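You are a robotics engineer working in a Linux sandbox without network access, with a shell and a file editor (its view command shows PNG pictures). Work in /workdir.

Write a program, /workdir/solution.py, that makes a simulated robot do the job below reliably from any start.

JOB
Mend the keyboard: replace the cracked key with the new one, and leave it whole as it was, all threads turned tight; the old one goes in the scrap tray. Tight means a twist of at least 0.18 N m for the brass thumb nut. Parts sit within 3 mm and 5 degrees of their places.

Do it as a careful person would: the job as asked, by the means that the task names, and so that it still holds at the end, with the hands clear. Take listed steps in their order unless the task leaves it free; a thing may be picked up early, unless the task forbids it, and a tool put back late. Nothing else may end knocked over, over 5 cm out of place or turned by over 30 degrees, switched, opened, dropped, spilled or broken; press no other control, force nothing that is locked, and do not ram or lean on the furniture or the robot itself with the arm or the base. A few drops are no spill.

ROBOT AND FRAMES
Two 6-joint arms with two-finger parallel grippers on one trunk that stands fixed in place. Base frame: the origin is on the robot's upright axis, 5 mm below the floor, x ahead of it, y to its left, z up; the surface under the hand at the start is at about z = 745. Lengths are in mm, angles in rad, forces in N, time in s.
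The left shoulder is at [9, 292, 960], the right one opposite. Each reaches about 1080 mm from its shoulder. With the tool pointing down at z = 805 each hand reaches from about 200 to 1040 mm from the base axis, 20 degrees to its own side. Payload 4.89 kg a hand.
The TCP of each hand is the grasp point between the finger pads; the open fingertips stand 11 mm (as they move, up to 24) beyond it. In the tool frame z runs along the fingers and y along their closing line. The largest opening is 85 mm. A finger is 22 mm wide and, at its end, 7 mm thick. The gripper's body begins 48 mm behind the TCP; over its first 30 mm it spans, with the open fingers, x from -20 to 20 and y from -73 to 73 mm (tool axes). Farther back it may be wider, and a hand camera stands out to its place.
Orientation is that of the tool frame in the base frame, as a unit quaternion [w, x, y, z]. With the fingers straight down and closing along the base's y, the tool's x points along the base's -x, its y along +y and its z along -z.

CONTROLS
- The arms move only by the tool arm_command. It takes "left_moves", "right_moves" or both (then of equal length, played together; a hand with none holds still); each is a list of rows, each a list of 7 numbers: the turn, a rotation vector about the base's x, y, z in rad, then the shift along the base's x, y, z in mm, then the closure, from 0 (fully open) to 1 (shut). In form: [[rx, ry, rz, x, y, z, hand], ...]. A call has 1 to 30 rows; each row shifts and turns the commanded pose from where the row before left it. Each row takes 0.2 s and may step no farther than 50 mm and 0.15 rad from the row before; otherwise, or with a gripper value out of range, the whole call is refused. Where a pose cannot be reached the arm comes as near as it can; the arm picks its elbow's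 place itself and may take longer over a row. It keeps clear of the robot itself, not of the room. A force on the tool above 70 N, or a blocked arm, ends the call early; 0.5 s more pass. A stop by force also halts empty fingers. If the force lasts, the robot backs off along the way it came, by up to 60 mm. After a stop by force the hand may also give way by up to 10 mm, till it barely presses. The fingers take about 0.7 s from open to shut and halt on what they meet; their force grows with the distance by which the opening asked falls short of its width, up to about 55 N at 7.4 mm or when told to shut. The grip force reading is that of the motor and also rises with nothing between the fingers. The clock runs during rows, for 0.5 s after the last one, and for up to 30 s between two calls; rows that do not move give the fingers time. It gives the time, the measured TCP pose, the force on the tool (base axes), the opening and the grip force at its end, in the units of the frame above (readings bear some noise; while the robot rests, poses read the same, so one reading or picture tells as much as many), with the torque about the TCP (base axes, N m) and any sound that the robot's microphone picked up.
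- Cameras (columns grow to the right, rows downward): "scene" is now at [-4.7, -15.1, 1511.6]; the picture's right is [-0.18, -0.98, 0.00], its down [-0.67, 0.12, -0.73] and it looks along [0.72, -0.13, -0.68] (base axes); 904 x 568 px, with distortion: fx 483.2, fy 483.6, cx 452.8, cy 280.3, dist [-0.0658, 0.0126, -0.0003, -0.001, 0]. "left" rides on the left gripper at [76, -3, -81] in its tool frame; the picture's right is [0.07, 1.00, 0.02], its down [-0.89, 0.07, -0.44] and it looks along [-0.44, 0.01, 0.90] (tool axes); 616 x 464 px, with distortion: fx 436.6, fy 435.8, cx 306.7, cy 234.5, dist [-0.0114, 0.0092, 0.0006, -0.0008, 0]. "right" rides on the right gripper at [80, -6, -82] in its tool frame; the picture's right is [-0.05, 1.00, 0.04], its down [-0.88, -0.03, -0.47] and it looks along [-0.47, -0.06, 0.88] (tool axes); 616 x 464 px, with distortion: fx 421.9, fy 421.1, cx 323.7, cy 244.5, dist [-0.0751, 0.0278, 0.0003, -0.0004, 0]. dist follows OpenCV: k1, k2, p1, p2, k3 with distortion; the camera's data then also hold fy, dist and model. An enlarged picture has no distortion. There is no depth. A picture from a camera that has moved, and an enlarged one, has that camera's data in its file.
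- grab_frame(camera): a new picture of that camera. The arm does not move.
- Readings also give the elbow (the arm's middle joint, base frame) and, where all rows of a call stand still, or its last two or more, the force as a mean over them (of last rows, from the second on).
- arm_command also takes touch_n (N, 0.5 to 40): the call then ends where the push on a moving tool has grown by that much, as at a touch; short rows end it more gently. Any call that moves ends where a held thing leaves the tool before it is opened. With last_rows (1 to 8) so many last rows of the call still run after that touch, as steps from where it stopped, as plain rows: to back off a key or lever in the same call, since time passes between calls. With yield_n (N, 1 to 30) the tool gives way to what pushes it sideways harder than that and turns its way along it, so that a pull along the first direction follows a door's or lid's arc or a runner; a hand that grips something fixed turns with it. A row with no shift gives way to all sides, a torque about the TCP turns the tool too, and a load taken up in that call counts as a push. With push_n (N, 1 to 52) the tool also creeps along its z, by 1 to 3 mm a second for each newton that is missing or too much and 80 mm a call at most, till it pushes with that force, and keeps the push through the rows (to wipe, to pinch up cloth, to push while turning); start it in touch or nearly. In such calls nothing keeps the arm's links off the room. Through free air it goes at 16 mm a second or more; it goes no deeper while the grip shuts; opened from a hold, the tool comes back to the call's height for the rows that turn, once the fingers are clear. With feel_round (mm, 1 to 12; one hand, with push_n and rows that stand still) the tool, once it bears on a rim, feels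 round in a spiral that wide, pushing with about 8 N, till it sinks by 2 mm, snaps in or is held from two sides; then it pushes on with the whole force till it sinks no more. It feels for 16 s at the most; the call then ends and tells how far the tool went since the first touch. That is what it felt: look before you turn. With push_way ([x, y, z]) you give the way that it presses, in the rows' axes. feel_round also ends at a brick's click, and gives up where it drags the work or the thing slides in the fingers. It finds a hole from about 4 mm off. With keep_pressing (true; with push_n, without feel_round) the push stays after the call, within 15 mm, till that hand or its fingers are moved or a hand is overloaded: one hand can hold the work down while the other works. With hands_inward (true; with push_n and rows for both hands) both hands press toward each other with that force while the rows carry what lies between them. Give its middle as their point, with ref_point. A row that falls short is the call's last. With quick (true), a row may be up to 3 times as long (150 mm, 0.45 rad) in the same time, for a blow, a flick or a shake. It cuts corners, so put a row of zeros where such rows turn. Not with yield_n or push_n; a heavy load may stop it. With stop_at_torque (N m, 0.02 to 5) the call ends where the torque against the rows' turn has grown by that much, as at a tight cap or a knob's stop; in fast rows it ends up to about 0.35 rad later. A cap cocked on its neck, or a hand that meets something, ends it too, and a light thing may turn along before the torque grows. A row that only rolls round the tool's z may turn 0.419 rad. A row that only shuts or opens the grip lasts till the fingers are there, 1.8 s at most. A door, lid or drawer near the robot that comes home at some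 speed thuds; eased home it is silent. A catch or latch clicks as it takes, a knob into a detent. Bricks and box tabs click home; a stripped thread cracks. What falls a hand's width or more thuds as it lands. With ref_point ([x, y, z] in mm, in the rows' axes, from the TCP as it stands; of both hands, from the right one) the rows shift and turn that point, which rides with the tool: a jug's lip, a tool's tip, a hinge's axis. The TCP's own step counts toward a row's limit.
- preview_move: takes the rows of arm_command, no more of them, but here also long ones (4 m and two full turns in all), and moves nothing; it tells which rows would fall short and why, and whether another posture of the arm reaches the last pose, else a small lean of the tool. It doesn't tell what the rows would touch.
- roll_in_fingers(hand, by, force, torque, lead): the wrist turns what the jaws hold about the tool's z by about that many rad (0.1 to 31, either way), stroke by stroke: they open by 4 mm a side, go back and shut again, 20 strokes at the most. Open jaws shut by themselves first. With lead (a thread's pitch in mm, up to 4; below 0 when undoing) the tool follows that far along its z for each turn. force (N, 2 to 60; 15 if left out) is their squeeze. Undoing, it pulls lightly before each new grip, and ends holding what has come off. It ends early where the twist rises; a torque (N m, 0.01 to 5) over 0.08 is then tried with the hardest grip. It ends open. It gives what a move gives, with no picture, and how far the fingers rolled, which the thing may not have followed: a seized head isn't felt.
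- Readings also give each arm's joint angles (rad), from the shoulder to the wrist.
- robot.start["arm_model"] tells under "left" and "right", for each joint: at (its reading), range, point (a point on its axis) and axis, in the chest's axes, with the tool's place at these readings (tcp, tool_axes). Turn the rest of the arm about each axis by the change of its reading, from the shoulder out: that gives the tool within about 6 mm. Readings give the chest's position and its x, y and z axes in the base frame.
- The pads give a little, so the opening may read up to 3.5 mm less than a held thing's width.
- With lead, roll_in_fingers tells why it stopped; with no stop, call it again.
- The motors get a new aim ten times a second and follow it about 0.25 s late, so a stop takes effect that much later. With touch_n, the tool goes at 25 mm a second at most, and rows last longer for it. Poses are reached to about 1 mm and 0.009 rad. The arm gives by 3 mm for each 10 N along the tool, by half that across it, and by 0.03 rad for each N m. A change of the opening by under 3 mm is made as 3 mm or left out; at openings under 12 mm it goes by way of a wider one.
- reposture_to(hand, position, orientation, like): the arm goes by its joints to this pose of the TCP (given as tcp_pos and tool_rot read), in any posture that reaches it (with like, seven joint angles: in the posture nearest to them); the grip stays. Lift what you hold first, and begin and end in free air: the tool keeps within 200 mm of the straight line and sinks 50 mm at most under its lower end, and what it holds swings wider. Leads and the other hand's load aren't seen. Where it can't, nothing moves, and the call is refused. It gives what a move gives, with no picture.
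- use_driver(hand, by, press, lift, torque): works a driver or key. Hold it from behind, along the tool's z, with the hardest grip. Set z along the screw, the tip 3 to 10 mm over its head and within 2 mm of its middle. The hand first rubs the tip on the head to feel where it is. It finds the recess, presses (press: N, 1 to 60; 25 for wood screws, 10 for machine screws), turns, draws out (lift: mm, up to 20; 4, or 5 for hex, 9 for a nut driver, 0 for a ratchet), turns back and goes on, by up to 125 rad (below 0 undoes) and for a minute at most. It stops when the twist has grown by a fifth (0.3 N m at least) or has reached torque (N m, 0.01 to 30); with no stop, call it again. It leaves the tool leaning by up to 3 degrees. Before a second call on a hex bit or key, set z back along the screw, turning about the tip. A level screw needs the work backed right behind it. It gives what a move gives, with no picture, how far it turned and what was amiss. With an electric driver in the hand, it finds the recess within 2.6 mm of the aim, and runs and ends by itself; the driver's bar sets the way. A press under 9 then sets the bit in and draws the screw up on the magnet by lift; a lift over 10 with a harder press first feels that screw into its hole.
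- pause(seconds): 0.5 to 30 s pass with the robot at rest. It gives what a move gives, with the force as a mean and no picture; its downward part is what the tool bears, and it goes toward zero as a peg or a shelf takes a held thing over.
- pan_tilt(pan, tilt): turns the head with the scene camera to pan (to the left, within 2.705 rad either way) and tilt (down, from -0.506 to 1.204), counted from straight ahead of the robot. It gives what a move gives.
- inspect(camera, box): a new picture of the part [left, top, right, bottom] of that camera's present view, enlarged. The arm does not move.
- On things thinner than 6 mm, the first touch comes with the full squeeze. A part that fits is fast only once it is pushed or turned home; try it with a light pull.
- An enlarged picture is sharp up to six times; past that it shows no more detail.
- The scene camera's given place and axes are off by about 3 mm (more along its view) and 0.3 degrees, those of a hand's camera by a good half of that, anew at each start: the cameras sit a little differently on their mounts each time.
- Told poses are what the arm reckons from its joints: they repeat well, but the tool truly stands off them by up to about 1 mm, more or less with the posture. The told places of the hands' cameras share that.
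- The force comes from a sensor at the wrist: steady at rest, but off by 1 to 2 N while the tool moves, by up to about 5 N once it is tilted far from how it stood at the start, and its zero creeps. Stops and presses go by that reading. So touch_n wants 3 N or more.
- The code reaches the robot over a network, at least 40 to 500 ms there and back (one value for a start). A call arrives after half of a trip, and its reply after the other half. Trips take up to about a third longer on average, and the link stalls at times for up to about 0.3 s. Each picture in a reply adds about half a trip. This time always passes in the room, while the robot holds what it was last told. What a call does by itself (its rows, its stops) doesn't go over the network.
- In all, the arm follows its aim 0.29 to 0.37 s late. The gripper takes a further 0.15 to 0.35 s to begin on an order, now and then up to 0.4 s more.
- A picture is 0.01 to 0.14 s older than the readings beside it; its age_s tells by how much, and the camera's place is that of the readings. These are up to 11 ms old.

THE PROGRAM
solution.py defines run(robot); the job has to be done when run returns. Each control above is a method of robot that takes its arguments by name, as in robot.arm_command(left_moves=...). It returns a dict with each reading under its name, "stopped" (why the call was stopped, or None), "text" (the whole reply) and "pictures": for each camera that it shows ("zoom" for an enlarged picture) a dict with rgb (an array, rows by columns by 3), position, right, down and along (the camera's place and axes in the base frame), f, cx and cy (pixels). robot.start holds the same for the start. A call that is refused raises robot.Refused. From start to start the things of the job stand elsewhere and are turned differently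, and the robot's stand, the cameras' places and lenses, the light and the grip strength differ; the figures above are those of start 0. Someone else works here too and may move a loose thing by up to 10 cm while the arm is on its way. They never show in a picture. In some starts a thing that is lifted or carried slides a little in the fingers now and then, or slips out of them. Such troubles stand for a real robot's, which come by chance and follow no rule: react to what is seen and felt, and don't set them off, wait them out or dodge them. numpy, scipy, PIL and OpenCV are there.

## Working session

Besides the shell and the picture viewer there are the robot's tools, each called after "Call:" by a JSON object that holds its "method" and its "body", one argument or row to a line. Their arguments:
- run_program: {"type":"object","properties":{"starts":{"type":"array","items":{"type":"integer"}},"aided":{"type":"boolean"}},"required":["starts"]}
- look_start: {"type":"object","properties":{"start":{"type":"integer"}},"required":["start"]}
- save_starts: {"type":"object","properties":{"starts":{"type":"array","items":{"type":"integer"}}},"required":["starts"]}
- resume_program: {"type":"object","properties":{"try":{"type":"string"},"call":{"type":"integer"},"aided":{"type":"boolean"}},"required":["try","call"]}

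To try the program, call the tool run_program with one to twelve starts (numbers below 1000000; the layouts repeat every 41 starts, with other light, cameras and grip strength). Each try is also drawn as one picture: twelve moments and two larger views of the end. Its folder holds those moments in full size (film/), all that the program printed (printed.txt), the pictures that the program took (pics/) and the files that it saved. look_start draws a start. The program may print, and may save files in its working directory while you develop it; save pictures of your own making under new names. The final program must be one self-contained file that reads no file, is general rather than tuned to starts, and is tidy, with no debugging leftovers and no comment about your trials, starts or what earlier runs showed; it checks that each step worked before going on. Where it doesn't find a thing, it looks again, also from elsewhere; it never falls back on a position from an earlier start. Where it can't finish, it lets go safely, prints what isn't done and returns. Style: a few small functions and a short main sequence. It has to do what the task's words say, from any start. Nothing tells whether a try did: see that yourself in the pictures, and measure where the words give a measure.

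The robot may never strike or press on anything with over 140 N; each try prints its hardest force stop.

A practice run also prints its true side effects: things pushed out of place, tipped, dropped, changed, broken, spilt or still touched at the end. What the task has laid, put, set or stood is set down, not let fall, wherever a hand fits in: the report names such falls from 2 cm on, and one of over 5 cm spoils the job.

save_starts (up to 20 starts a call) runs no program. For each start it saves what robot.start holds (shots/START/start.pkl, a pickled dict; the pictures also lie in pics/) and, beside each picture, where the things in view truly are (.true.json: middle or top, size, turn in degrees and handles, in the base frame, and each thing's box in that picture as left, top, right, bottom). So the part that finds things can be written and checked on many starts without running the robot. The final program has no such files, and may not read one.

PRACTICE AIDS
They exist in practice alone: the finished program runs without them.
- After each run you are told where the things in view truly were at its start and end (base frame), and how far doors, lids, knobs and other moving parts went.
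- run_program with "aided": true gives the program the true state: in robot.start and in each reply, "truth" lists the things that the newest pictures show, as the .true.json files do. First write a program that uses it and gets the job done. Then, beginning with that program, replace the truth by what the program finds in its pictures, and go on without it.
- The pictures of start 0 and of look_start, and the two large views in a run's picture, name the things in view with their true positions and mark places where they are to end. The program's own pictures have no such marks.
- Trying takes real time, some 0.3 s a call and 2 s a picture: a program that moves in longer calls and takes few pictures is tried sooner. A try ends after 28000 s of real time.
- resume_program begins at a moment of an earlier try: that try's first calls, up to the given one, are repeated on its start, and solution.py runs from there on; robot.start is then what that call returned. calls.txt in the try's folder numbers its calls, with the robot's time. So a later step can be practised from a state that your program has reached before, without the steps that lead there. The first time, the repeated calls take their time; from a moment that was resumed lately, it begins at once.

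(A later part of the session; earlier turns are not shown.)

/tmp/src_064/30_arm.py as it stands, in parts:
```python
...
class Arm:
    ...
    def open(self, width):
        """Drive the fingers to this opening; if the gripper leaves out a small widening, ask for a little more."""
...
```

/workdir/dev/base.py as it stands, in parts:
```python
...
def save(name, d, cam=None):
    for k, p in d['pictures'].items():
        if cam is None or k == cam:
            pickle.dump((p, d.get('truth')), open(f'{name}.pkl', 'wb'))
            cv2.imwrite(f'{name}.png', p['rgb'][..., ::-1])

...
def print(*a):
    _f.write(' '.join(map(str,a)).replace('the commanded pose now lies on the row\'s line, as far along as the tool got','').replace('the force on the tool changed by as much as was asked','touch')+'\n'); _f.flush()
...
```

```bash
cd /workdir && cat src/10_shapes.py && tail -45 runs/064_start934/calls.txt | cut -c1-200
```

```text
# ---------------------------------------------------------------- shapes

BLACK, CASE, BROWN, GREY, WOOD, WHITE = -2.0, -1.5, -0.2, 0.0, 0.4, 1.5   # rough lightness


def box(x0, x1, y0, y1, z0, z1, tone):
    return np.array([[x0, y0], [x1, y0], [x1, y1], [x0, y1]], float), z0, z1, tone


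def bar(x, half, y0, y1, z0, z1, tone):
    return box(x - half, x + half, y0, y1, z0, z1, tone)


def disc(x, y, radius, z0, z1, tone):
    angles = np.arange(20) * PI / 10
    return np.c_[x + radius * np.cos(angles), y + radius * np.sin(angles)], z0, z1, tone


def hole(x, y, radius, z=0):
    return disc(x, y, radius, z - 0.5, z + 0.02, BLACK)


class Shape:
    """A union of upright convex prisms (outline, foot, top, tone), turned by `roll`, with points along its edges."""

    def __init__(self, prisms, spacing=4, roll=np.eye(4)):
        self.prisms, self.roll, self.solids, rows = prisms, roll, [], []
        for outline, z0, z1, tone in prisms:
            foot, top = (carry(roll, np.insert(outline, 2, z, axis=1)) for z in (z0, z1))
            sides, axis = np.roll(foot, -1, axis=0) - foot, roll[:3, 2]
            normals = np.vstack([unit(np.cross(sides, axis)), axis, -axis])
            self.solids.append((normals, (np.vstack([foot, top]) @ normals.T).max(0), tone))
            for corner, side in zip([*foot, *top, *foot], [*sides, *sides, *top - foot]):
                count = 0 if norm(side[:2]) < 0.6 else 1 if norm(side) < 4 else int(np.ceil(8 * norm(side) ** 0.5 / spacing))
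                rows += [[*corner + side * (k + 1) / (count + 1), *unit(side)] for k in range(count)]
        self.points, self.tangents = np.hsplit(np.array(rows), 2)
        self.corners = np.array(list(product(*zip(self.points.min(0), self.points.max(0)))))

    def cast(self, eye, points, up=UP):
        """For rays from the eye through the points: the first hit (1 at the point) and its lightness."""
        rays = points - eye
        depth, light = np.full(len(rays), np.inf), np.full(len(rays), np.nan)
        for normals, offsets, tone in self.solids:
            slope = normals @ rays.T + 1e-9
            crossing = (offsets - normals @ eye)[:, None] / slope
            entries = np.where(slope < 0, crossing, 0)
            entry = entries.max(0)
            hit = (entry < np.where(slope > 0, crossing, np.inf).min(0)) & (entry < depth)
            depth[hit] = entry[hit]
            light[hit] = tone + 0.3 * ((normals @ up)[entries.argmax(0)[hit]] - 1)
        return depth, light

    def touches(self, points, margin):
        near = points[np.all((points > self.corners[0] - margin) & (points < self.corners[-1] + margin), axis=1)]
        return len(near) and any(np.all(near @ normals.T < offsets + margin, axis=1).any() for normals, offsets, _ in self.solids)


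def moved(shape, pose):
    return [(carry(pose, np.c_[outline, 0 * outline[:, 0]])[:, :2], z0 + pose[2, 3], z1 + pose[2, 3], tone)
            for outline, z0, z1, tone in shape.prisms]


def rolled(shape, before, after, **angle):
    """The shape turned over about a point that lies so far below its top, before and after."""
    return Shape(shape.prisms, roll=shift(z=-after) @ turn(**angle) @ shift(z=before))


def fingertip(width):
    """How far the fingertips stand beyond the TCP at this opening."""
    return np.sqrt(57 ** 2 - (width / 2 - 5) ** 2) - 32.6


@cache
def fingers(width):
    tip, half = fingertip(width), width / 2
    links = [(12, half - 0.5, half + 8, 0, 40), (14, half, half + 20, 33, 46), (20, half - 2, half + 33, 45, 68),
             (20, 0, half / 2 + 48, 68, 90), (38, 0, 68, 90, 130)]
    return Shape([box(-x, x, *sorted([side * y0, side * y1]), tip - back, tip - front, BLACK)
                  for (x, y0, y1, front, back), side in product(links, (-1, 1))], spacing=12)


# Points that fill the room taken by the wrist and the hand's camera, in the tool's frame.
WRIST = np.array(list(product(np.linspace(-65, 100, 12), np.linspace(-40, 40, 6), np.linspace(-200, -80, 7))))

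# Parts at their nominal size: x runs along the part, the origin is on its top.
KEY = Shape([box(-112, 140.2, -6.4, 6.4, -30, -12, WOOD), box(-112, -34, -6.4, 6.4, -13.5, -11.9, WHITE),
             box(-159.8, -112, -11.1, 11.1, -30, -12, WOOD), box(-159.8, -112, -11.1, 11.1, -13.5, -11.9, WHITE),
             box(-13.8, 13.8, -6.4, 6.4, -12, 0, BROWN), hole(0, 0, 2.8)])
RAIL = Shape([box(-112.5, 112.5, -12, 12, -12, 0, BROWN), hole(-99.6, 0, 3.7), hole(99.6, 0, 3.7)])
BOARD = Shape([box(-106.5, 106.5, -4, 4, -45, 0, BLACK)])
NUT = Shape([disc(0, 0, 12.2, -10, 0, BROWN), disc(0, 0, 7.3, -14, -10, GREY), hole(0, 0, 3.1), hole(0, 0, 3.1, -13.52)])
TRAY = Shape([box(-168.5, 168.5, -44, 44, -25, 0, GREY), box(-165.5, 165.5, -41, 41, -0.5, 0.02, BLACK)])

# The ways a part can lie, upright first: its width between the fingers, how deep they go,
# their holds (x and pitch), the turn after which it looks the same, and the weight of a match with it.
Face = namedtuple("Face", "shape width depth holds period favour", defaults=[1])
ROUND = 0.01
MIDDLE = [(0, pitch) for pitch in np.linspace(-0.45, 0.45, 7)]
OFF_MIDDLE = [(x, 0) for x in (-80, -40, 40, 80)]
FAR_OFF = [(way * x, way * pitch) for way, (x, pitch) in product((-1, 1), [(25, 0.45), (40, 0.6), (70, 0.7)])]
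BY_WALL = [(0, 0), (-4, -0.2), (4, 0.2)]
ASLANT = [(0, pitch) for pitch in (-0.3, -0.15, 0.15, 0.3)]
PAST_PINS = [(np.copysign(min(14.5, 22 - 40 * abs(pitch)), pitch + 0.01), pitch) for _, pitch in MIDDLE]
KEY_SIDES = [Face(rolled(KEY, 21, 6.4, x=angle), 18, 12, OFF_MIDDLE, 2 * PI) for angle in (-PI / 2, PI / 2)]
OLD_KEY_FACES = [Face(KEY, 12.8, 11, PAST_PINS, 2 * PI), *KEY_SIDES]
NEW_KEY_FACES = [Face(KEY, 12.8, 13, MIDDLE, 2 * PI), *KEY_SIDES]
BOARD_FACES = [Face(BOARD, 8, 26, MIDDLE + FAR_OFF, PI),
               *(Face(rolled(BOARD, 22.5, 4, x=angle), 45, 7, OFF_MIDDLE, PI) for angle in (-PI / 2, PI / 2))]
NUT_FACES = [Face(NUT, 24, 12, BY_WALL + ASLANT, ROUND, favour=0.85),
             Face(rolled(NUT, 5, 12, y=PI / 2), 24, 20, BY_WALL + [(0, PI / 4)], 2 * PI),
             Face(rolled(NUT, 5, 5, y=PI), 24, 9, BY_WALL + [(-5, PI / 4)], ROUND)]
RAIL_FACES = [Face(RAIL, 24, 11, MIDDLE + FAR_OFF, PI), Face(rolled(RAIL, 6, 12, x=PI / 2), 12, 16, OFF_MIDDLE, PI)]
TRAY_FACES = [Face(TRAY, 0, 0, [], PI)]

# The ways a part may have slid in the fingers or be stuck over its seat.
SLIDES = [shift(x, 0, z) for x, z in product((0, -4, 4), (0, -4))] + [shift(z=5), shift(z=10)]
TILTS = [shift(z=z) @ turn(y=way * z / 100) for z, way in product((5, 10), (-1, 1))]

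# The keyboard's frame: x from C to B, y to the back, the origin in the middle of the stop rail.
KEY_SEAT = shift(-46.9, -65.7, 0) @ turn(z=PI / 2)
RAIL_SEAT = shift(0, 0, 6)
BOARD_SEAT = shift(0, -93.5, 39)
NUT_SEATS = shift(-99.6, 0, 20), shift(99.6, 0, 20)
PERCHES = {KEY: [(-35, 45), (35, 45)], BOARD: [(0, 45), (0, -200)], RAIL: [(0, 45), (0, -200)],
           NUT: list(product((-98, 98), (-200, -45, 45)))}
TABLE_LEVEL = -59.8
HEADS = 23.45 * np.arange(-3, 4)
NATURALS = -75.05, -46.9, -18.85, -5.15, 21.6, 48.35, 75.05
SHARPS = -60.8, -32.7, 8.35, 35.05, 61.7
CHEEKS = Shape([bar(x, 15, -230, 81.3, -50, -6, CASE) for x in (-98.25, 98.25)]
               + [bar(x, 13.4, -105, -81.5, -6, 15, CASE) for x in (-99.1, 99.1)])
BODY = Shape(CHEEKS.prisms
             + [disc(x, 0, 3, -6, 19.5, GREY) for x in (-99.6, 99.6)]
             + [bar(x, 11.1, -225.5, -177.5, -30, -12, WHITE) for x in HEADS]
             + [bar(x, 6.3, -177.5, -99.5, -30, -12, WHITE) for x in NATURALS]
             + [bar(0, 83, -225, 74, -50, -15, CASE), bar(0, 81.4, -99.5, 74.5, -30, -12, WOOD)]
             + [bar(x, 4.7, -174, -101.8, -15, 0, BLACK) for x in SHARPS]
             + [bar(x, 6.3, -79.5, -51.9, -12, 0, BROWN) for x in NATURALS]
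             + [hole(x, -65.7, 2.8) for x in NATURALS], spacing=6)
KEYBOARD = Shape(BODY.prisms + moved(RAIL, RAIL_SEAT) + moved(BOARD, BOARD_SEAT)
                 + [moved(NUT, seat)[0] for seat in NUT_SEATS], spacing=6)


167 789.0 s arm_command
168 791.2 s arm_command
169 791.3 s inspect
170 795.5 s arm_command
171 795.5 s inspect
172 799.7 s arm_command
173 799.8 s inspect
174 833.6 s arm_command
175 833.6 s inspect
176 833.8 s inspect
177 843.1 s arm_command
178 843.2 s inspect
179 847.3 s arm_command
180 847.4 s inspect
181 851.6 s arm_command
182 851.6 s inspect
183 860.8 s arm_command
184 865.3 s arm_command
185 865.4 s inspect
186 869.4 s arm_command
187 869.4 s inspect
188 873.4 s arm_command
189 873.4 s inspect
190 881.3 s arm_command
191 885.6 s arm_command
192 885.7 s inspect
193 889.6 s arm_command
194 889.7 s inspect
195 893.9 s arm_command
196 893.9 s inspect
197 928.2 s arm_command
198 932.2 s arm_command
199 932.2 s inspect
200 936.2 s arm_command
201 936.3 s inspect
202 940.2 s arm_command
203 940.3 s inspect
204 965.6 s arm_command
205 970.5 s arm_command
206 970.6 s inspect
207 974.7 s arm_command
208 974.8 s inspect
209 979.0 s arm_command
210 979.0 s inspect
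211 1014.0 s arm_command
```

View /workdir/runs/064_start934/film.png

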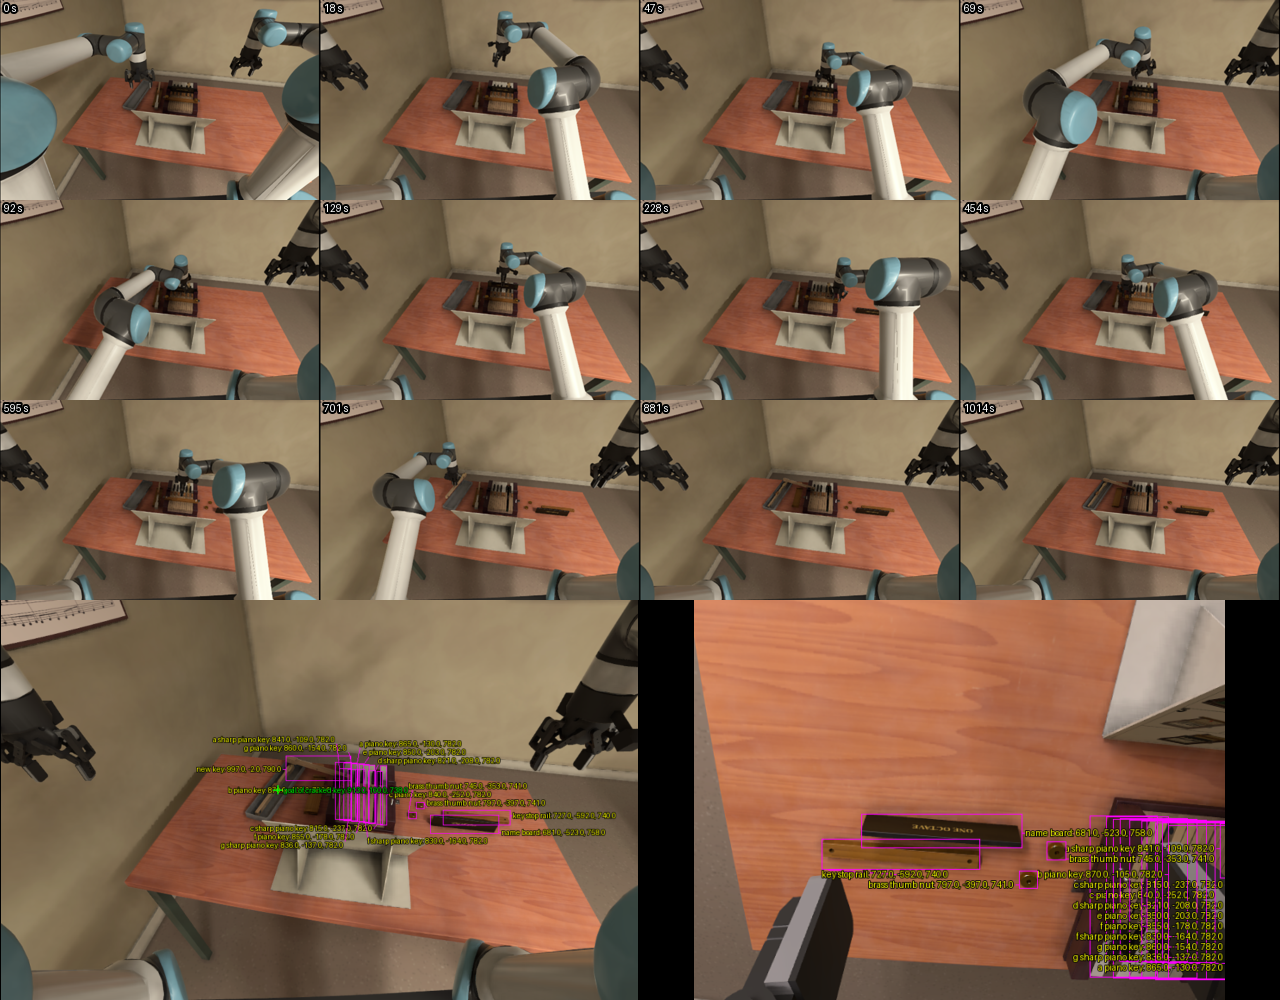

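```bash
cd /workdir && cat dev/lib.py | head -80; cat dev/replay934.py; python3 - <<'E'
from PIL import Image
import glob
fs=sorted(glob.glob('runs/064_start934/pics/*.png'))[-12:]
print(fs)
ims=[Image.open(f).convert('RGB') for f in fs]
W=Image.new('RGB',(4*460,3*346))
for i,im in enumerate(ims):
    W.paste(im.resize((460,346)),((i%4)*460,(i//4)*346))
W.save('/tmp/a.png')
E
```

```text
import sys,glob,pickle,time,json
sys.path.insert(0,'/workdir/dev')
import vis
for f in sorted(glob.glob('/workdir/src/*.py')): exec(compile(open(f).read(),f,'exec'))
exec(open("/workdir/dev/spy.py").read())
np.set_printoptions(suppress=True,precision=2,linewidth=200)
def tkb(s):
    o,y,sc=vis.true_frame(s); return shift(*o)@turn(z=y),sc
def load(s):
    V=pickle.load(open(sorted(glob.glob(f'/workdir/runs/*_start{s}/views.pkl'))[-1],'rb'))
    return {k:View(*v) for k,v in V.items()}
def draw(view,items,k=1,crop=None,gamma=.7):
    im=(255*(view.picture['rgb']/255.)**gamma).astype('u1')[...,::-1]
    im=cv2.resize(im,None,fx=k,fy=k,interpolation=cv2.INTER_CUBIC)
    for shape,pose,sc in items:
        i,p,a,sg=edges(view,shape,pose,sc)
        for q,s in zip(view.pixels(p),sg):
            cv2.circle(im,tuple(np.round(((q+.5)*k-.5)*16).astype(int)),16,(255,255,0) if s==0 else (0,255,0),-1,cv2.LINE_AA,4)
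    return im
def grid(ims,cols,out='/tmp/a.png',size=None):
    if size: ims=[cv2.resize(i,size,interpolation=cv2.INTER_AREA) for i in ims]
    ims=ims+[0*ims[0]]*(-len(ims)%cols)
    cv2.imwrite(out,np.vstack([np.hstack(ims[i:i+cols]) for i in range(0,len(ims),cols)]))
def edge_report(shape,cases,minn=20,skip=lambda k:False):
    """per edge: outward offset and z offset"""
    lab=[]
    j=0
    for k,(o,z0,z1,t) in enumerate(shape.prisms):
        for e in range(len(o)):
            for zz in (z0,z1):
                d=unit(o[(e+1)%len(o)]-o[e])
                while j<len(shape.points) and shape.points[j,2]==zz and np.allclose(shape.tangents[j,:2],d):
                    lab.append((k,e if len(o)==4 else -1,zz)); j+=1
    A={}
    for v,pose,sc in cases:
        idx,px,n,g,w=match(v,shape,pose,sc,2.0)
        P=shape.points[idx];out=np.cross(shape.tangents[idx],UP)
        f=lambda Q:((v.pixels(carry(pose,sc*Q))-px)*n).sum(1)
        r=f(P);J=np.c_[f(P+out)-r,f(P+UP)-r,f(P+[1,0,0])-r,f(P+[0,1,0])-r]
        for i,a,b,c in zip(idx,J,r,w): A.setdefault(lab[i],[]).append([*a,b,c])
    res={}
    for k in sorted(A):
        M=np.array(A[k])
        if len(M)<minn or skip(k): continue
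        J=M[:,:4] if k[1]<0 else M[:,:2]; x=np.zeros(J.shape[1])
        for wd in (3,2,1,1,.6,.6,.6):
            w=M[:,5]/(1+((M[:,4]+J@x)/wd)**2)**2; x=-np.linalg.solve((J.T*w)@J+.1*np.eye(len(x)),(J.T*w)@M[:,4])
        o=shape.prisms[k[0]][0]
        if k[1]<0: c=o.mean(0); s=f'r{norm(o[0]-c)+x[0]:.2f} c({c[0]+x[2]:.2f},{c[1]+x[3]:.2f})'
        else: s=['y0','x1','y1','x0'][k[1]]+'=%.1f'%[o[0,1]-x[0],o[1,0]+x[0],o[2,1]+x[0],o[0,0]-x[0]][k[1]]
        res.setdefault(k[0],[]).append(f'{s} z{k[2]+x[1]:.1f} q{w.mean():.1f}')
    for k in res: print(k,' | '.join(res[k]))
def undist(p):
    K=np.array([[p['f'],0,p['cx']],[0,p['fy'],p['cy']],[0,0,1]]);K2=K.copy();K2[1,1]=K[0,0]
    return dict(p,rgb=cv2.undistort(p['rgb'],K,np.array(p['dist']),None,K2))
def start(s): return pickle.load(open(f'/workdir/shots/{s%41}/start.pkl','rb'))
def fits(run):
    out=[]
    with open(glob.glob(f'/workdir/runs/{run}*/fits.pkl')[0] if not run[-1].isdigit() or '_' not in run else f'/workdir/runs/{run}/fits.pkl','rb') as f:
        while True:
            try: c,tag,vs,name,pose,sc,prior,tr=pickle.load(f)
            except EOFError: break
            out.append(dict(call=c,tag=tag,raw=vs,name=name,shape=eval(name),pose=pose,sc=sc,prior=prior,truth=tr))
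    return out
def views(f): return [View(dict(p,rgb=cv2.imdecode(p['rgb'],1)),e,t,w) for p,e,t,w in f['raw']]
def orth(v,P,S,z,ra,rb,res=.1,grid=10):
    pic=dict(v.picture,position=place(v.eye),right=v.eye[:3,0],down=v.eye[:3,1],along=v.eye[:3,2])
    return vis.ortho(pic,carry(P,S*np.array([0,0,z])),S*P[:3,0],S*P[:3,1],ra,rb,res=res,grid=grid)
def zoom(v,shape,pose,sc,r=30,k=7,marks=True):
    x,y=v.pixels(carry(pose,sc*shape.corners.mean(0))).astype(int)
    p=dict(v.picture); p['rgb']=np.pad(p['rgb'],((r,r),(r,r),(0,0)))[y:y+2*r,x:x+2*r]; p['cx']-=x-r; p['cy']-=y-r
    return draw(View(p,v.eye,v.tool,v.width),[(shape,pose,sc)]*marks,k)
exec(open('/workdir/dev/lib.py').read())
import os
D='/workdir/runs/063_start934/pics/'
def pic(n): return dict(json.load(open(D+f'{n:03d}_zoom.json')),rgb=cv2.imread(D+f'{n:03d}_zoom.png')[...,::-1].copy())
def mount(side):
    eye=camera_pose(json.load(open(D+f'000_{side}.json')))
    return inv(eye)@shift(*place(eye)+[78,4,-81.5])@DOWN
log=lambda *a:print(*a)
keep=lambda *a:None
class Cam:
    def __init__(s,side,ns): s.side,s.ns,s.error,s.w=side,list(ns),np.eye(4),85
    def look(s,points=None,arm=None):
        p=pic(s.ns.pop(0))
        if s.side: s.tool=camera_pose(p)@mount(s.side); return View(p,camera_pose(p)@s.error,s.tool,s.w)
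        return View(p,camera_pose(p)@s.error,arm and arm.camera.tool,31)
class A: pass
b=Bench.__new__(Bench); b.arms=[]; b.parts=[]
for side,ns,y in (('left',(31,34,37,40,42,45),292),('right',(12,15,18,21,23,26),-292)):
    a=A(); a.side=side; a.camera=Cam(side,ns); a.base=np.array([9,y,960]); b.arms.append(a)
b.scene=Cam(None,(9,48)); b.overview=b.scene.look()
L,R=b.arms
if not os.path.exists('/tmp/cal934.pkl'):
    guesses = search([b.overview], KEYBOARD, shift(680, 0, 745 - TABLE_LEVEL), 400, np.arange(0.92, 1.13, 0.04), 4)
    b.keyboard,b.scale,q=best_fit([b.overview], KEYBOARD, guesses, [5, 5, 0, 0, 0, 0.05, 0.05], WIDE)
    b.survey=lambda arm,point,st:[arm.camera.look() for _ in st]
    b.rest=lambda:None
    b.calibrate()
    pickle.dump((b.keyboard,b.scale,L.camera.error,R.camera.error,b.scene.error),open('/tmp/cal934.pkl','wb'))
b.keyboard,b.scale,L.camera.error,R.camera.error,b.scene.error=pickle.load(open('/tmp/cal934.pkl','rb'))
def hand(*ns):
    cam=(L if pic(ns[0])['f']==pic(31)['f'] else R).camera; cam.ns=list(ns)
    return [cam.look() for _ in ns]
key=b.add("new key", NEW_KEY_FACES, seat=KEY_SEAT, entry=26, spare=True)
def aim(vs):
    M=[np.eye(3)-np.outer(d,d) for d in (v.tool[:3,:3]@unit(np.array([-.35,0,.94])) for v in vs)]
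    return np.linalg.solve(sum(M),sum(m@place(v.eye) for m,v in zip(M,vs)))
['runs/064_start934/pics/217_zoom.png', 'runs/064_start934/pics/219_zoom.png', 'runs/064_start934/pics/221_zoom.png', 'runs/064_start934/pics/225_zoom.png', 'runs/064_start934/pics/227_zoom.png', 'runs/064_start934/pics/229_zoom.png', 'runs/064_start934/pics/233_zoom.png', 'runs/064_start934/pics/235_zoom.png', 'runs/064_start934/pics/237_zoom.png', 'runs/064_start934/pics/240_zoom.png', 'runs/064_start934/pics/242_zoom.png', 'runs/064_start934/pics/245_zoom.png']
```

View /tmp/a.png

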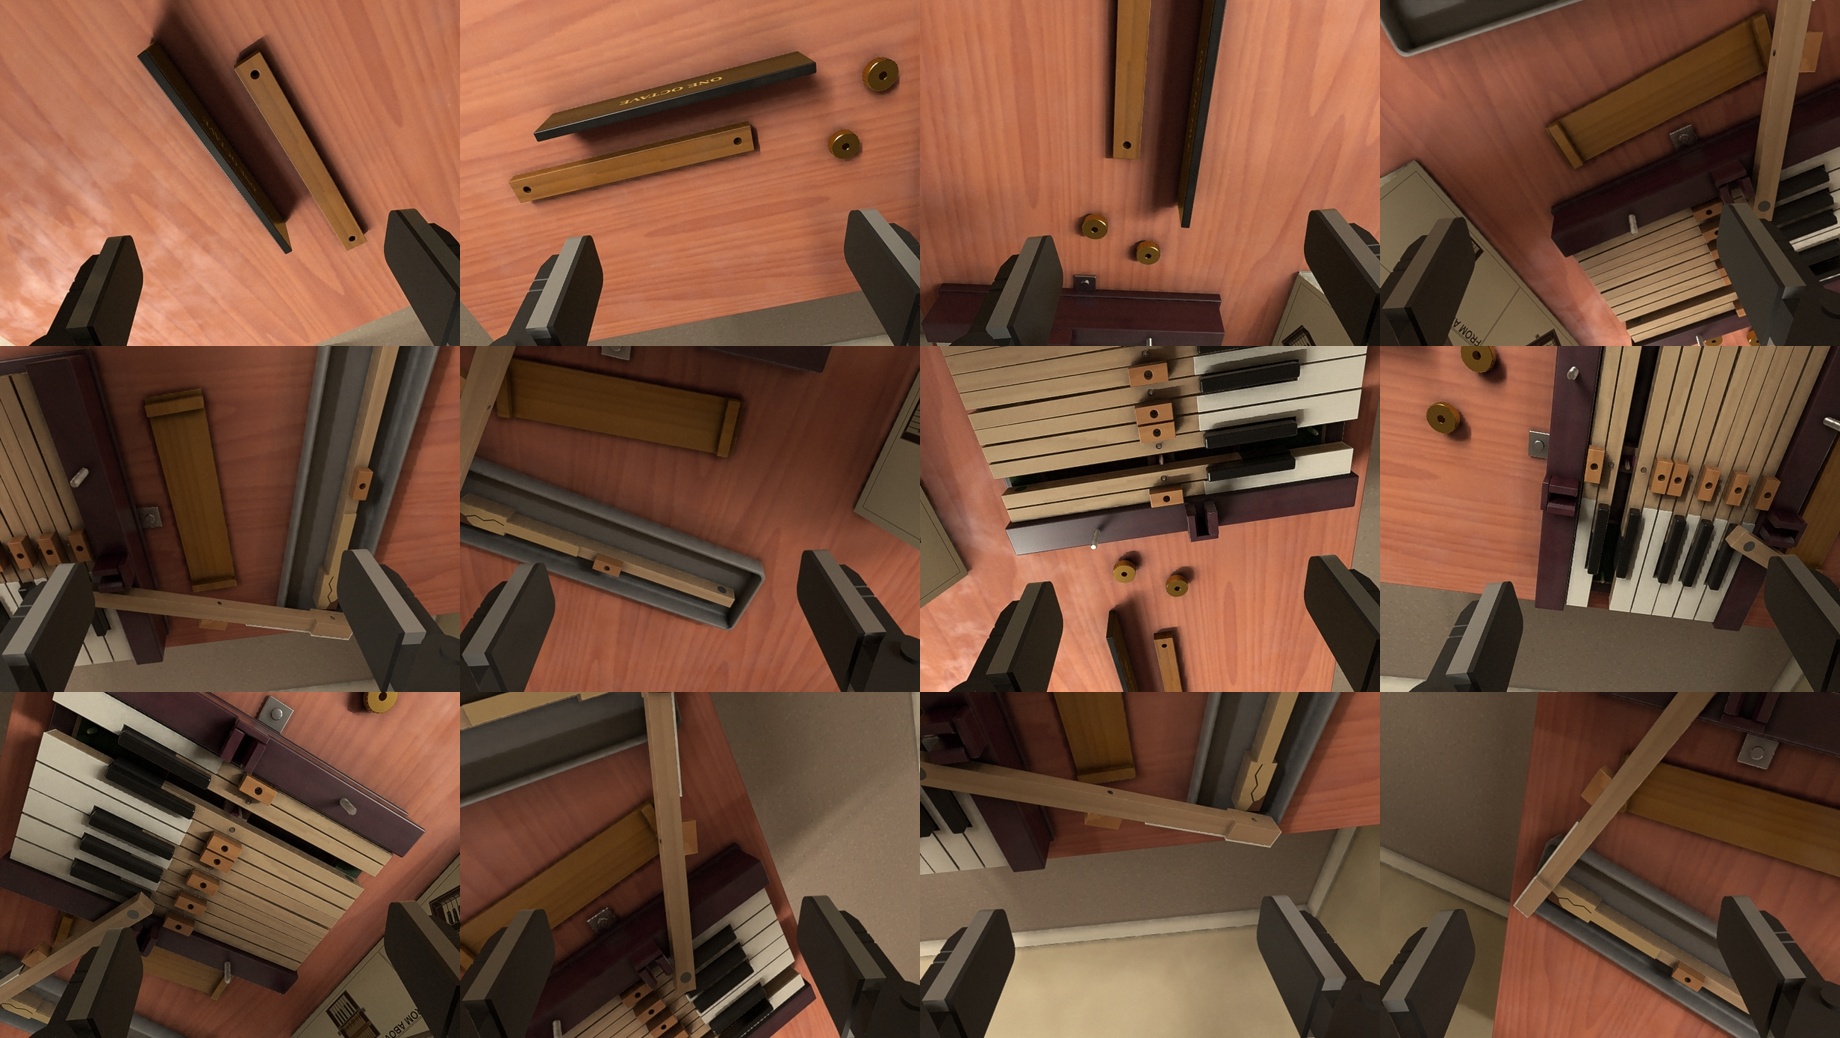

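```bash
cd /workdir && ls dev && cat build.sh && cat dev/spy.py | head -80 && ls runs/064_start934/pics | grep png | head -30 | tr '\n' ' '; cat dev/ed.py
```

```text
L.sh
R.sh
base.py
collect.py
drops.py
dry.py
ed.py
ends.py
inhand.py
lib.py
margins.py
mont.py
pick.py
plan.py
q1.py
q2.py
q3.py
replay934.py
respot.py
sheet.py
show.py
spy.py
traycases.pkl
trays.pkl
vis.py
#!/bin/bash
cd /workdir
if [ "$1" = final ]; then cat src/*.py | grep -v '#dev$' > solution.py; else cat src/*.py dev/spy.py $1 > solution.py; fi
python3 -c "import solution" && wc -l solution.py
# ---- development only
import pickle as _pk, time as _tm
np.set_printoptions(suppress=True, precision=1, linewidth=200)
_S = dict(t=0, truth={}, first={}, n=0, robot=None, seen={})
def log(*a):
    if _S['robot'] is None: return
    with open('log.txt', 'a') as f:
        f.write('%4d %5.0f ' % (_S.get('calls', 0), _S['t']) + ' '.join('%.3f' % x if isinstance(x, float) else str(x) for x in a) + '\n')
def mils(a, b):
    return step_between(a, b) * [1e3, 1e3, 1e3, 1, 1, 1]
def _note(d):
    _S['t'] = d.get('time', _S['t'])
    if d.get('truth') and d.get('pictures'):
        _S['truth'] = d['truth']
        for t in d['truth']: _S['first'].setdefault(t['name'], t)
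    for k in d:
        if 'sound' in k and d[k]: log('   SOUND', d[k])
    if d.get('stopped') and 'as much as was asked' not in d['stopped'] and 'roll' not in str(d.keys()): log('   STOP', d['stopped'][:150])
def spy(robot):
    _S['robot'] = robot
    _note(robot.start)
    if 'left_tcp_pos' not in robot.start: robot.start.update({k: v for k, v in robot.pause(seconds=0.5).items() if k != 'pictures'})
    for name in ('arm_command', 'inspect', 'roll_in_fingers', 'grab_frame', 'pan_tilt', 'pause', 'preview_move', 'reposture_to'):
        def wrapped(_f=getattr(robot, name), **kw):
            d = _f(**kw); _S['calls'] = _S.get('calls', 0) + 1; _note(d); return d
        setattr(robot, name, wrapped)
def error(part, pose, fresh=False):
    if not _S['truth'] or fresh: return ''
    c = carry(pose, part.corners.mean(0))
    ts = [t for t in _S['truth'] if part.name.split()[0] in t['name']]
    if not ts: return 'no truth'
    t = min(ts, key=lambda t: norm(c - t['centre']))
    return 'ERR %s tilt %s' % ((c - t['centre']) @ pose[:3, :3], t['tilt'])
def keep(tag, views, shape, pose, scale, prior=None):
    if _S['robot'] is None: return
    name = ([k for k, v in globals().items() if v is shape and k.isupper()] + [f'{k}[{i}].shape' for k, v in globals().items() if k.endswith('_FACES') for i, f in enumerate(v) if f.shape is shape])[0]
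    _S['n'] += 1
    vs = [(dict(v.picture, rgb=cv2.imencode('.jpg', v.picture['rgb'], [1, 97])[1]), v.eye, v.tool, v.width) for v in views]
    with open('fits.pkl', 'ab') as f:
        _pk.dump((_S.get('calls', 0), tag, vs, name, pose, scale, prior, _S['truth']), f)
def spotted(b, part, views, found, point):
    if not found: return log('spotted nothing', part.name)
    q, face, pose = max(found, key=lambda f: f[0]); part.lie_on(face)
    log('spotted', part.name, len(views), 'face', face, place(inv(b.keyboard) @ pose), heading(inv(b.keyboard) @ pose), ' '.join('%.2f' % max([0] + [f[0] for f in found if f[1] == k]) for k in range(len(part.faces))), error(part, pose))
    keep('spot', views, part.shape, pose, b.scale, dict(point=point, kb=b.keyboard, index=b.parts.index(part), parts=[(p.name, p.face, p.pose, p.known) for p in b.parts]))
def final():
    log('END cpu', _tm.process_time())
def probe(b, arm, nut):
    if not _S['truth']: return
    def yaw():
        arm.camera.look()
        return min((t for t in _S['truth'] if 'nut' in t['name']), key=lambda t: norm(place(arm.tool) - t['centre']))['yaw']
    w = arm.width
    tools = b.stroke(arm, nut, 1, 20); zero, y0 = arm.twist, yaw()
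    arm.open(w - 2.8); arm.send(np.zeros((3, 6))); tw = []
    for step in list(zip(tools, tools[1:]))[:12]:
        arm.follow(step); tw.append(int(round(100 * (arm.twist - zero))))
    log('probe', tw, 'nut turned', yaw() - y0, 'of -34')
000_left.png 000_right.png 000_scene.png 001_left.png 002_right.png 008_scene.png 009_zoom.png 012_zoom.png 015_zoom.png 018_zoom.png 021_zoom.png 023_zoom.png 026_zoom.png 031_zoom.png 034_zoom.png 037_zoom.png 040_zoom.png 042_zoom.png 045_zoom.png 048_zoom.png 052_zoom.png 053_zoom.png 067_zoom.png 068_zoom.png 072_zoom.png 073_zoom.png 090_zoom.png 091_zoom.png 093_zoom.png 094_zoom.png def sub(name,*pairs):
    import glob
    p=glob.glob(f'/workdir/src/{name}*')[0]; s=open(p).read()
    for a,b in zip(pairs[::2],pairs[1::2]):
        if isinstance(a,tuple):
            i=s.index(a[0]); j=s.index(a[1],i+1) if a[1] else len(s); s=s[:i]+b+s[j:]
        else:
            assert s.count(a)==1,(s.count(a),a); s=s.replace(a,b)
    open(p,'w').write(s)
```

```bash
cd /workdir && cat src/20_see.py src/25_fit.py src/26_search.py
```

```text
# ---------------------------------------------------------------- seeing

def camera_pose(picture):
    pose = shift(*picture["position"])
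    pose[:3, :3] = np.transpose([picture["right"], picture["down"], picture["along"]])
    return pose


def project(picture, eye, points):
    local = carry(inv(eye), points)
    return local[..., :2] / np.maximum(local[..., 2:], 1) * picture["f"] + [picture["cx"], picture["cy"]]


def sample(image, pixels):
    return cv2.remap(image, pixels.astype(np.float32), None, cv2.INTER_LINEAR, borderMode=cv2.BORDER_REPLICATE)


class View:
    """An undistorted picture in log colour, with the poses of its camera and of the hand that bore it."""

    def __init__(self, picture, eye, tool=None, width=0):
        self.picture, self.eye, self.tool, self.width = picture, eye, tool, width
        self.image = np.log(cv2.GaussianBlur(picture["rgb"].astype(np.float32), (0, 0), 0.8) + 30)

    def pixels(self, points):
        return project(self.picture, self.eye, points)

    def shows(self, points):
        """Which of the points lie in the picture and are not behind the fingers."""
        pixels = self.pixels(points)
        seen = np.all((pixels > 3) & (pixels < np.array(self.image.shape[1::-1]) - 4), axis=1)
        if self.tool is not None:
            back = inv(self.tool)
            seen &= fingers(round(self.width)).cast(place(back @ self.eye), carry(back, points))[0] > 1
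        return seen


def blueness(views, pose, scale, x0, x1):
    """How blue a stretch of the top of the key at this pose is, in the views that face it."""
    points = carry(pose, scale * np.linspace([x0, 0, -12], [x1, 0, -12], 20))
    tints = [blue - red for view in views if place(inv(pose) @ view.eye)[2] > 20
             for red, _, blue in sample(view.image, view.pixels(points)[None])[0, view.shows(points)]]
    return np.median(tints) if tints else np.nan


def front_tint(views, pose, scale):
    """How much bluer the key's front is than its wooden tail: the new key's is white, the cracked key's yellowed."""
    return blueness(views, pose, scale, -155, -40) - blueness(views, pose, scale, 20, 135)


def white_side(views, pose, scale):
    """The face (1 or 2) that a fallen new key lies on, told by where its white top is; None if the views don't tell."""
    tints = [front_tint(views, pose @ scaled(side.shape.roll, scale), scale) for side in KEY_SIDES]
    tints = np.nan_to_num(tints, nan=0.15)
    return 1 + tints.argmax() if np.ptp(tints) > 0.02 else None


def yellowed_key(views, keyboard, scale):
    """The note of the keyboard's white key whose head is the yellowest."""
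    keys = [keyboard @ shift(scale * x) @ turn(z=PI / 2) for x in HEADS]
    return "CDEFGAB"[np.nanargmin([blueness(views, key, scale, -220, -190) for key in keys])]


def reads_along(views, pose, scale):
    """Whether "ONE OCTAVE" on the flat name board runs along the pose's x: then its widest gap comes early."""
    strip = carry(pose, scale * np.dstack(np.meshgrid(np.arange(-50, 51), np.arange(-10, 11), 0)))
    ink = np.median([np.ptp(sample(view.image, view.pixels(strip))[..., 0], axis=0) for view in views], axis=0)
    letters = np.flatnonzero(ink >= np.mean(np.percentile(ink, [5, 75])))
    return letters[np.diff(letters).argmax()] < letters.mean()


class Camera:
    """The scene camera or a hand's; `error` is what its told pose is off by."""

    def __init__(self, robot, name, arm=None):
        self.robot, self.name, self.arm = robot, name, arm
        self.lens = robot.grab_frame(camera=name)["pictures"][name]
        self.error = np.eye(4)

    def look(self, points=None, arm=None):
        """A picture of the whole view, or one enlarged around the points, in which the arm may be."""
        size, arm = np.array(self.lens["rgb"].shape[1::-1]), self.arm or arm
        low, high = 0 * size, size
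        if points is not None:
            pixels = np.clip(project(self.lens, camera_pose(self.lens), points), 0, size)
            half = size / 2 * np.clip(max((np.ptp(pixels, axis=0) + 30) / size), 0.2, 1)
            middle = np.clip((pixels.min(0) + pixels.max(0)) / 2, half, size - half)
            low, high = middle - half, middle + half
        picture = self.robot.inspect(camera=self.name, box=[round(x) for x in (*low, *high)])["pictures"]["zoom"]
        return View(picture, camera_pose(picture) @ self.error, arm and arm.tool, arm and arm.width)


WIDE, FINE = (10, 8, 6, 4, 3), (6, 4, 2.5, 1.5, 1, 1)   # how far to look for edges, round by round


def edges(view, shape, pose, scale, framed=True):
    """The shape's edge points that the view shows: indices, base points, sideways steps and signs of contrast."""
    eye = carry(inv(pose), place(view.eye)) / scale
    rays = shape.points - eye
    length = norm(rays, axis=1)
    aside = unit(np.cross(rays, shape.tangents)) * length[:, None] / view.picture["f"]
    probes = np.vstack([shape.points + k * aside for k in (0, -1, 1)])
    (depth, _, _), (_, before, after) = (x.reshape(3, -1) for x in shape.cast(eye, probes, pose[2, :3]))
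    contrast = np.nan_to_num(after) - np.nan_to_num(before)
    points = carry(pose, scale * shape.points)
    seen = (depth > 1 - 0.6 / length) & ((abs(contrast) > 0.1) | (np.isnan(before) != np.isnan(after)))
    index = np.flatnonzero(seen & view.shows(points) if framed else seen)
    signs = np.sign(contrast) * (abs(contrast) > 0.95)
    return index, points[index], scale * aside[index] @ pose[:3, :3].T, signs[index]


def match(view, shape, pose, scale, reach):
    """The picture's edges within reach (mm) of the shape's: indices, pixels, normals, mm a pixel and strengths."""
    index, points, aside, signs = edges(view, shape, pose, scale)
    if not len(index):
        return index, np.zeros((0, 2)), np.zeros((0, 2)), np.zeros(0), np.zeros(0)
    pixels = view.pixels(points)
    along = unit(view.pixels(points + shape.tangents[index] @ pose[:3, :3].T) - pixels)
    normals = along[:, ::-1] * [-1, 1]
    normals *= np.sign(((view.pixels(points + aside) - pixels) * normals).sum(1))[:, None]
    grain = carry(inv(view.eye), points)[:, 2] / view.picture["f"]
    span = np.maximum(reach / grain, 2.0)
    steps = np.arange(-int(2 * span.max()) - 2, int(2 * span.max()) + 3) / 2
    line = pixels[:, None] + steps[:, None] * normals[:, None]
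    profiles = np.array([sample(view.image, line + k * along[:, None]) for k in (-1, 0, 1)])
    slope, skew = np.mean(profiles[:, :, 2:] - profiles[:, :, :-2], axis=0), (profiles[2] - profiles[0])[:, 1:-1]
    strength = norm(slope, axis=2) * (slope.sum(2) * signs[:, None] >= 0)
    peak = (strength[:, 1:-1] >= strength[:, :-2]) & (strength[:, 1:-1] > strength[:, 2:])
    peak &= (strength > norm(skew, axis=2))[:, 1:-1]
    merit = peak * np.sqrt(strength[:, 1:-1]) * np.maximum(1 - (steps[2:-2] / span[:, None]) ** 2, 0)
    best, rows = merit.argmax(1), np.arange(len(index))
    a, b, c = (strength[rows, best + k] for k in range(3))
    offset = steps[best + 2] + np.clip((c - a) / (4 * np.maximum(2 * b - a - c, 1e-6)), -0.25, 0.25)
    return index, pixels + offset[:, None] * normals, normals, grain, (merit.max(1) > 0) * b ** 2 / (b ** 2 + 0.04 ** 2)


def nudge(values):
    return shift(*values[:3]) @ turn(*values[3:6])


def fit(views, shape, pose, scale, freedom, reaches=FINE):
    """Refine a pose. `freedom` gives the expected size of each unknown: shift and turn in the shape's
    axes, then optionally its scale and the shift and turn of the camera (which corrects the views).
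    Returns the pose, the scale and the share of the edges that agree with the pictures:
    of those along the shape or of those across it, whichever is less (of all for the tray, whose ends may be hidden)."""
    freedom = np.r_[freedom, np.zeros(13 - len(freedom))]
    basis, total = np.diag(freedom)[freedom > 0], 0

    def misses(change):
        points = carry(pose @ nudge(change), scale * (1 + change[6]) * shape.points)
        return np.concatenate([((project(view.picture, view.eye @ nudge(change[7:]), points[index]) - pixels) * normals).sum(1)
                               for view, (index, pixels, normals, _, _) in zip(views, found)])

    for reach in reaches:
        found = [match(view, shape, pose, scale, reach) for view in views]
        grain, trust = (np.concatenate([x[k] for x in found]) for k in (3, 4))
        if len(trust) < 8:
            return pose, scale, 0.0
        start = left = misses(np.zeros(13))
        slopes = np.transpose([(misses(0.01 * row) - start) / 0.01 for row in basis])
        for slack in (1.0, 0.5, 0.25, 0.25):
            width = np.maximum(slack * reach / grain, 0.5)
            weighted = slopes.T * trust / (1 + (left / width) ** 2) ** 2
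            step = -np.linalg.solve(weighted @ slopes + np.eye(len(basis)), weighted @ start + total)
            left = start + slopes @ step
        change, total = step @ basis, total + step
        pose, scale = pose @ nudge(change), scale * (1 + change[6])
        for view in views:
            view.eye = view.eye @ nudge(change[7:])
    agreement = trust * np.exp(-(left / np.maximum(0.7 / grain, 1.0)) ** 2)
    along = shape.tangents[np.concatenate([x[0] for x in found]), 0] ** 2
    shares = [np.ones_like(along)] if shape is TRAY else [along, 1 - along]
    return pose, scale, min(agreement @ share / (share.sum() + 1) for share in shares)


def best_fit(views, shape, guesses, freedom, reaches=FINE):
    fits = [fit(views, shape, pose, scale, freedom, reaches) for pose, scale in guesses]
    return max(fits, key=lambda found: found[2], default=(np.eye(4), 1, 0))


def edge_maps(view, grid):
    """How clearly the picture grows lighter at the grid's points: in 16 directions, then in these or their opposites."""
    fine = cv2.resize(view.pixels(grid), None, fx=2, fy=2)
    image = cv2.GaussianBlur(sample(view.image, fine), (0, 0), 0.8)
    dy, dx = np.gradient(image, axis=(0, 1))
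    slopes = [dx * np.cos(k * PI / 8) + dy * np.sin(k * PI / 8) for k in range(8)]
    sizes = [norm(slope, axis=2) for slope in slopes]
    clear = [np.maximum(sizes[k] - 1.5 * sizes[k - 4], 0) / (sizes[k] + 0.03) for k in range(8)]
    maps = [cv2.dilate(np.float32(clear[k] * (sign * slopes[k].sum(2) > 0)), np.ones((3, 3)))
            for sign, k in product((1, -1), range(8))]
    maps = [cv2.resize(one, grid.shape[1::-1], interpolation=cv2.INTER_AREA) for one in maps]
    return np.array(maps + [np.maximum(maps[k], maps[k - 8]) for k in range(16)])


def search(views, shape, frame, radius, scales, grain, count=5):
    """The likeliest poses and scales of the shape in the frame's plane, within the radius of its origin."""
    above = View(dict(views[0].picture, rgb=np.zeros((1, 1, 3)), f=3000), shift(z=2000) @ DOWN)
    _, points, aside, signs = edges(above, shape, np.eye(4), 1, framed=False)
    chosen = np.flatnonzero(points[:, 2] > -13)
    points, aside, signs = (x[chosen[::1 + len(chosen) // 150]] for x in (points, aside, signs))
    extent = norm(points[:, :2], axis=1).max() * max(scales)
    half, margin = int(radius / grain), int(extent / grain) + 1
    axis = grain * np.arange(-half - margin, half + margin + 1)
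    levels = 6 * np.round(points[:, 2] / 6)
    maps = {z: sum(edge_maps(view, carry(frame, np.dstack(np.meshgrid(axis, axis, z)))) for view in views) for z in set(levels)}
    best, found = np.zeros((2 * half + 1,) * 2, np.float32), np.zeros((2 * half + 1,) * 2 + (2,))
    for yaw, scale in product(np.arange(0, 2 * PI, min(2.5 * grain / extent, 0.2)), scales):
        cells = np.round(carry(turn(z=yaw), scale * points)[:, :2] / grain).astype(int) + margin
        ways = np.round((np.arctan2(aside[:, 1], aside[:, 0]) + yaw) * 8 / PI + 8 * (signs < 0)).astype(int) % 16
        score = sum(maps[z][way][y:y + 2 * half + 1, x:x + 2 * half + 1]
                    for z, way, (x, y) in zip(levels, ways + 16 * (signs == 0), cells))
        found[score > best] = yaw, scale
        best = np.maximum(best, score)
    peaks = np.argwhere(best == cv2.dilate(best, np.ones((5, 5))))
    return [(frame @ shift(axis[x + margin], axis[y + margin]) @ turn(z=found[y, x, 0]), found[y, x, 1])
            for y, x in sorted(peaks, key=lambda peak: -best[tuple(peak)])[:count]]
```

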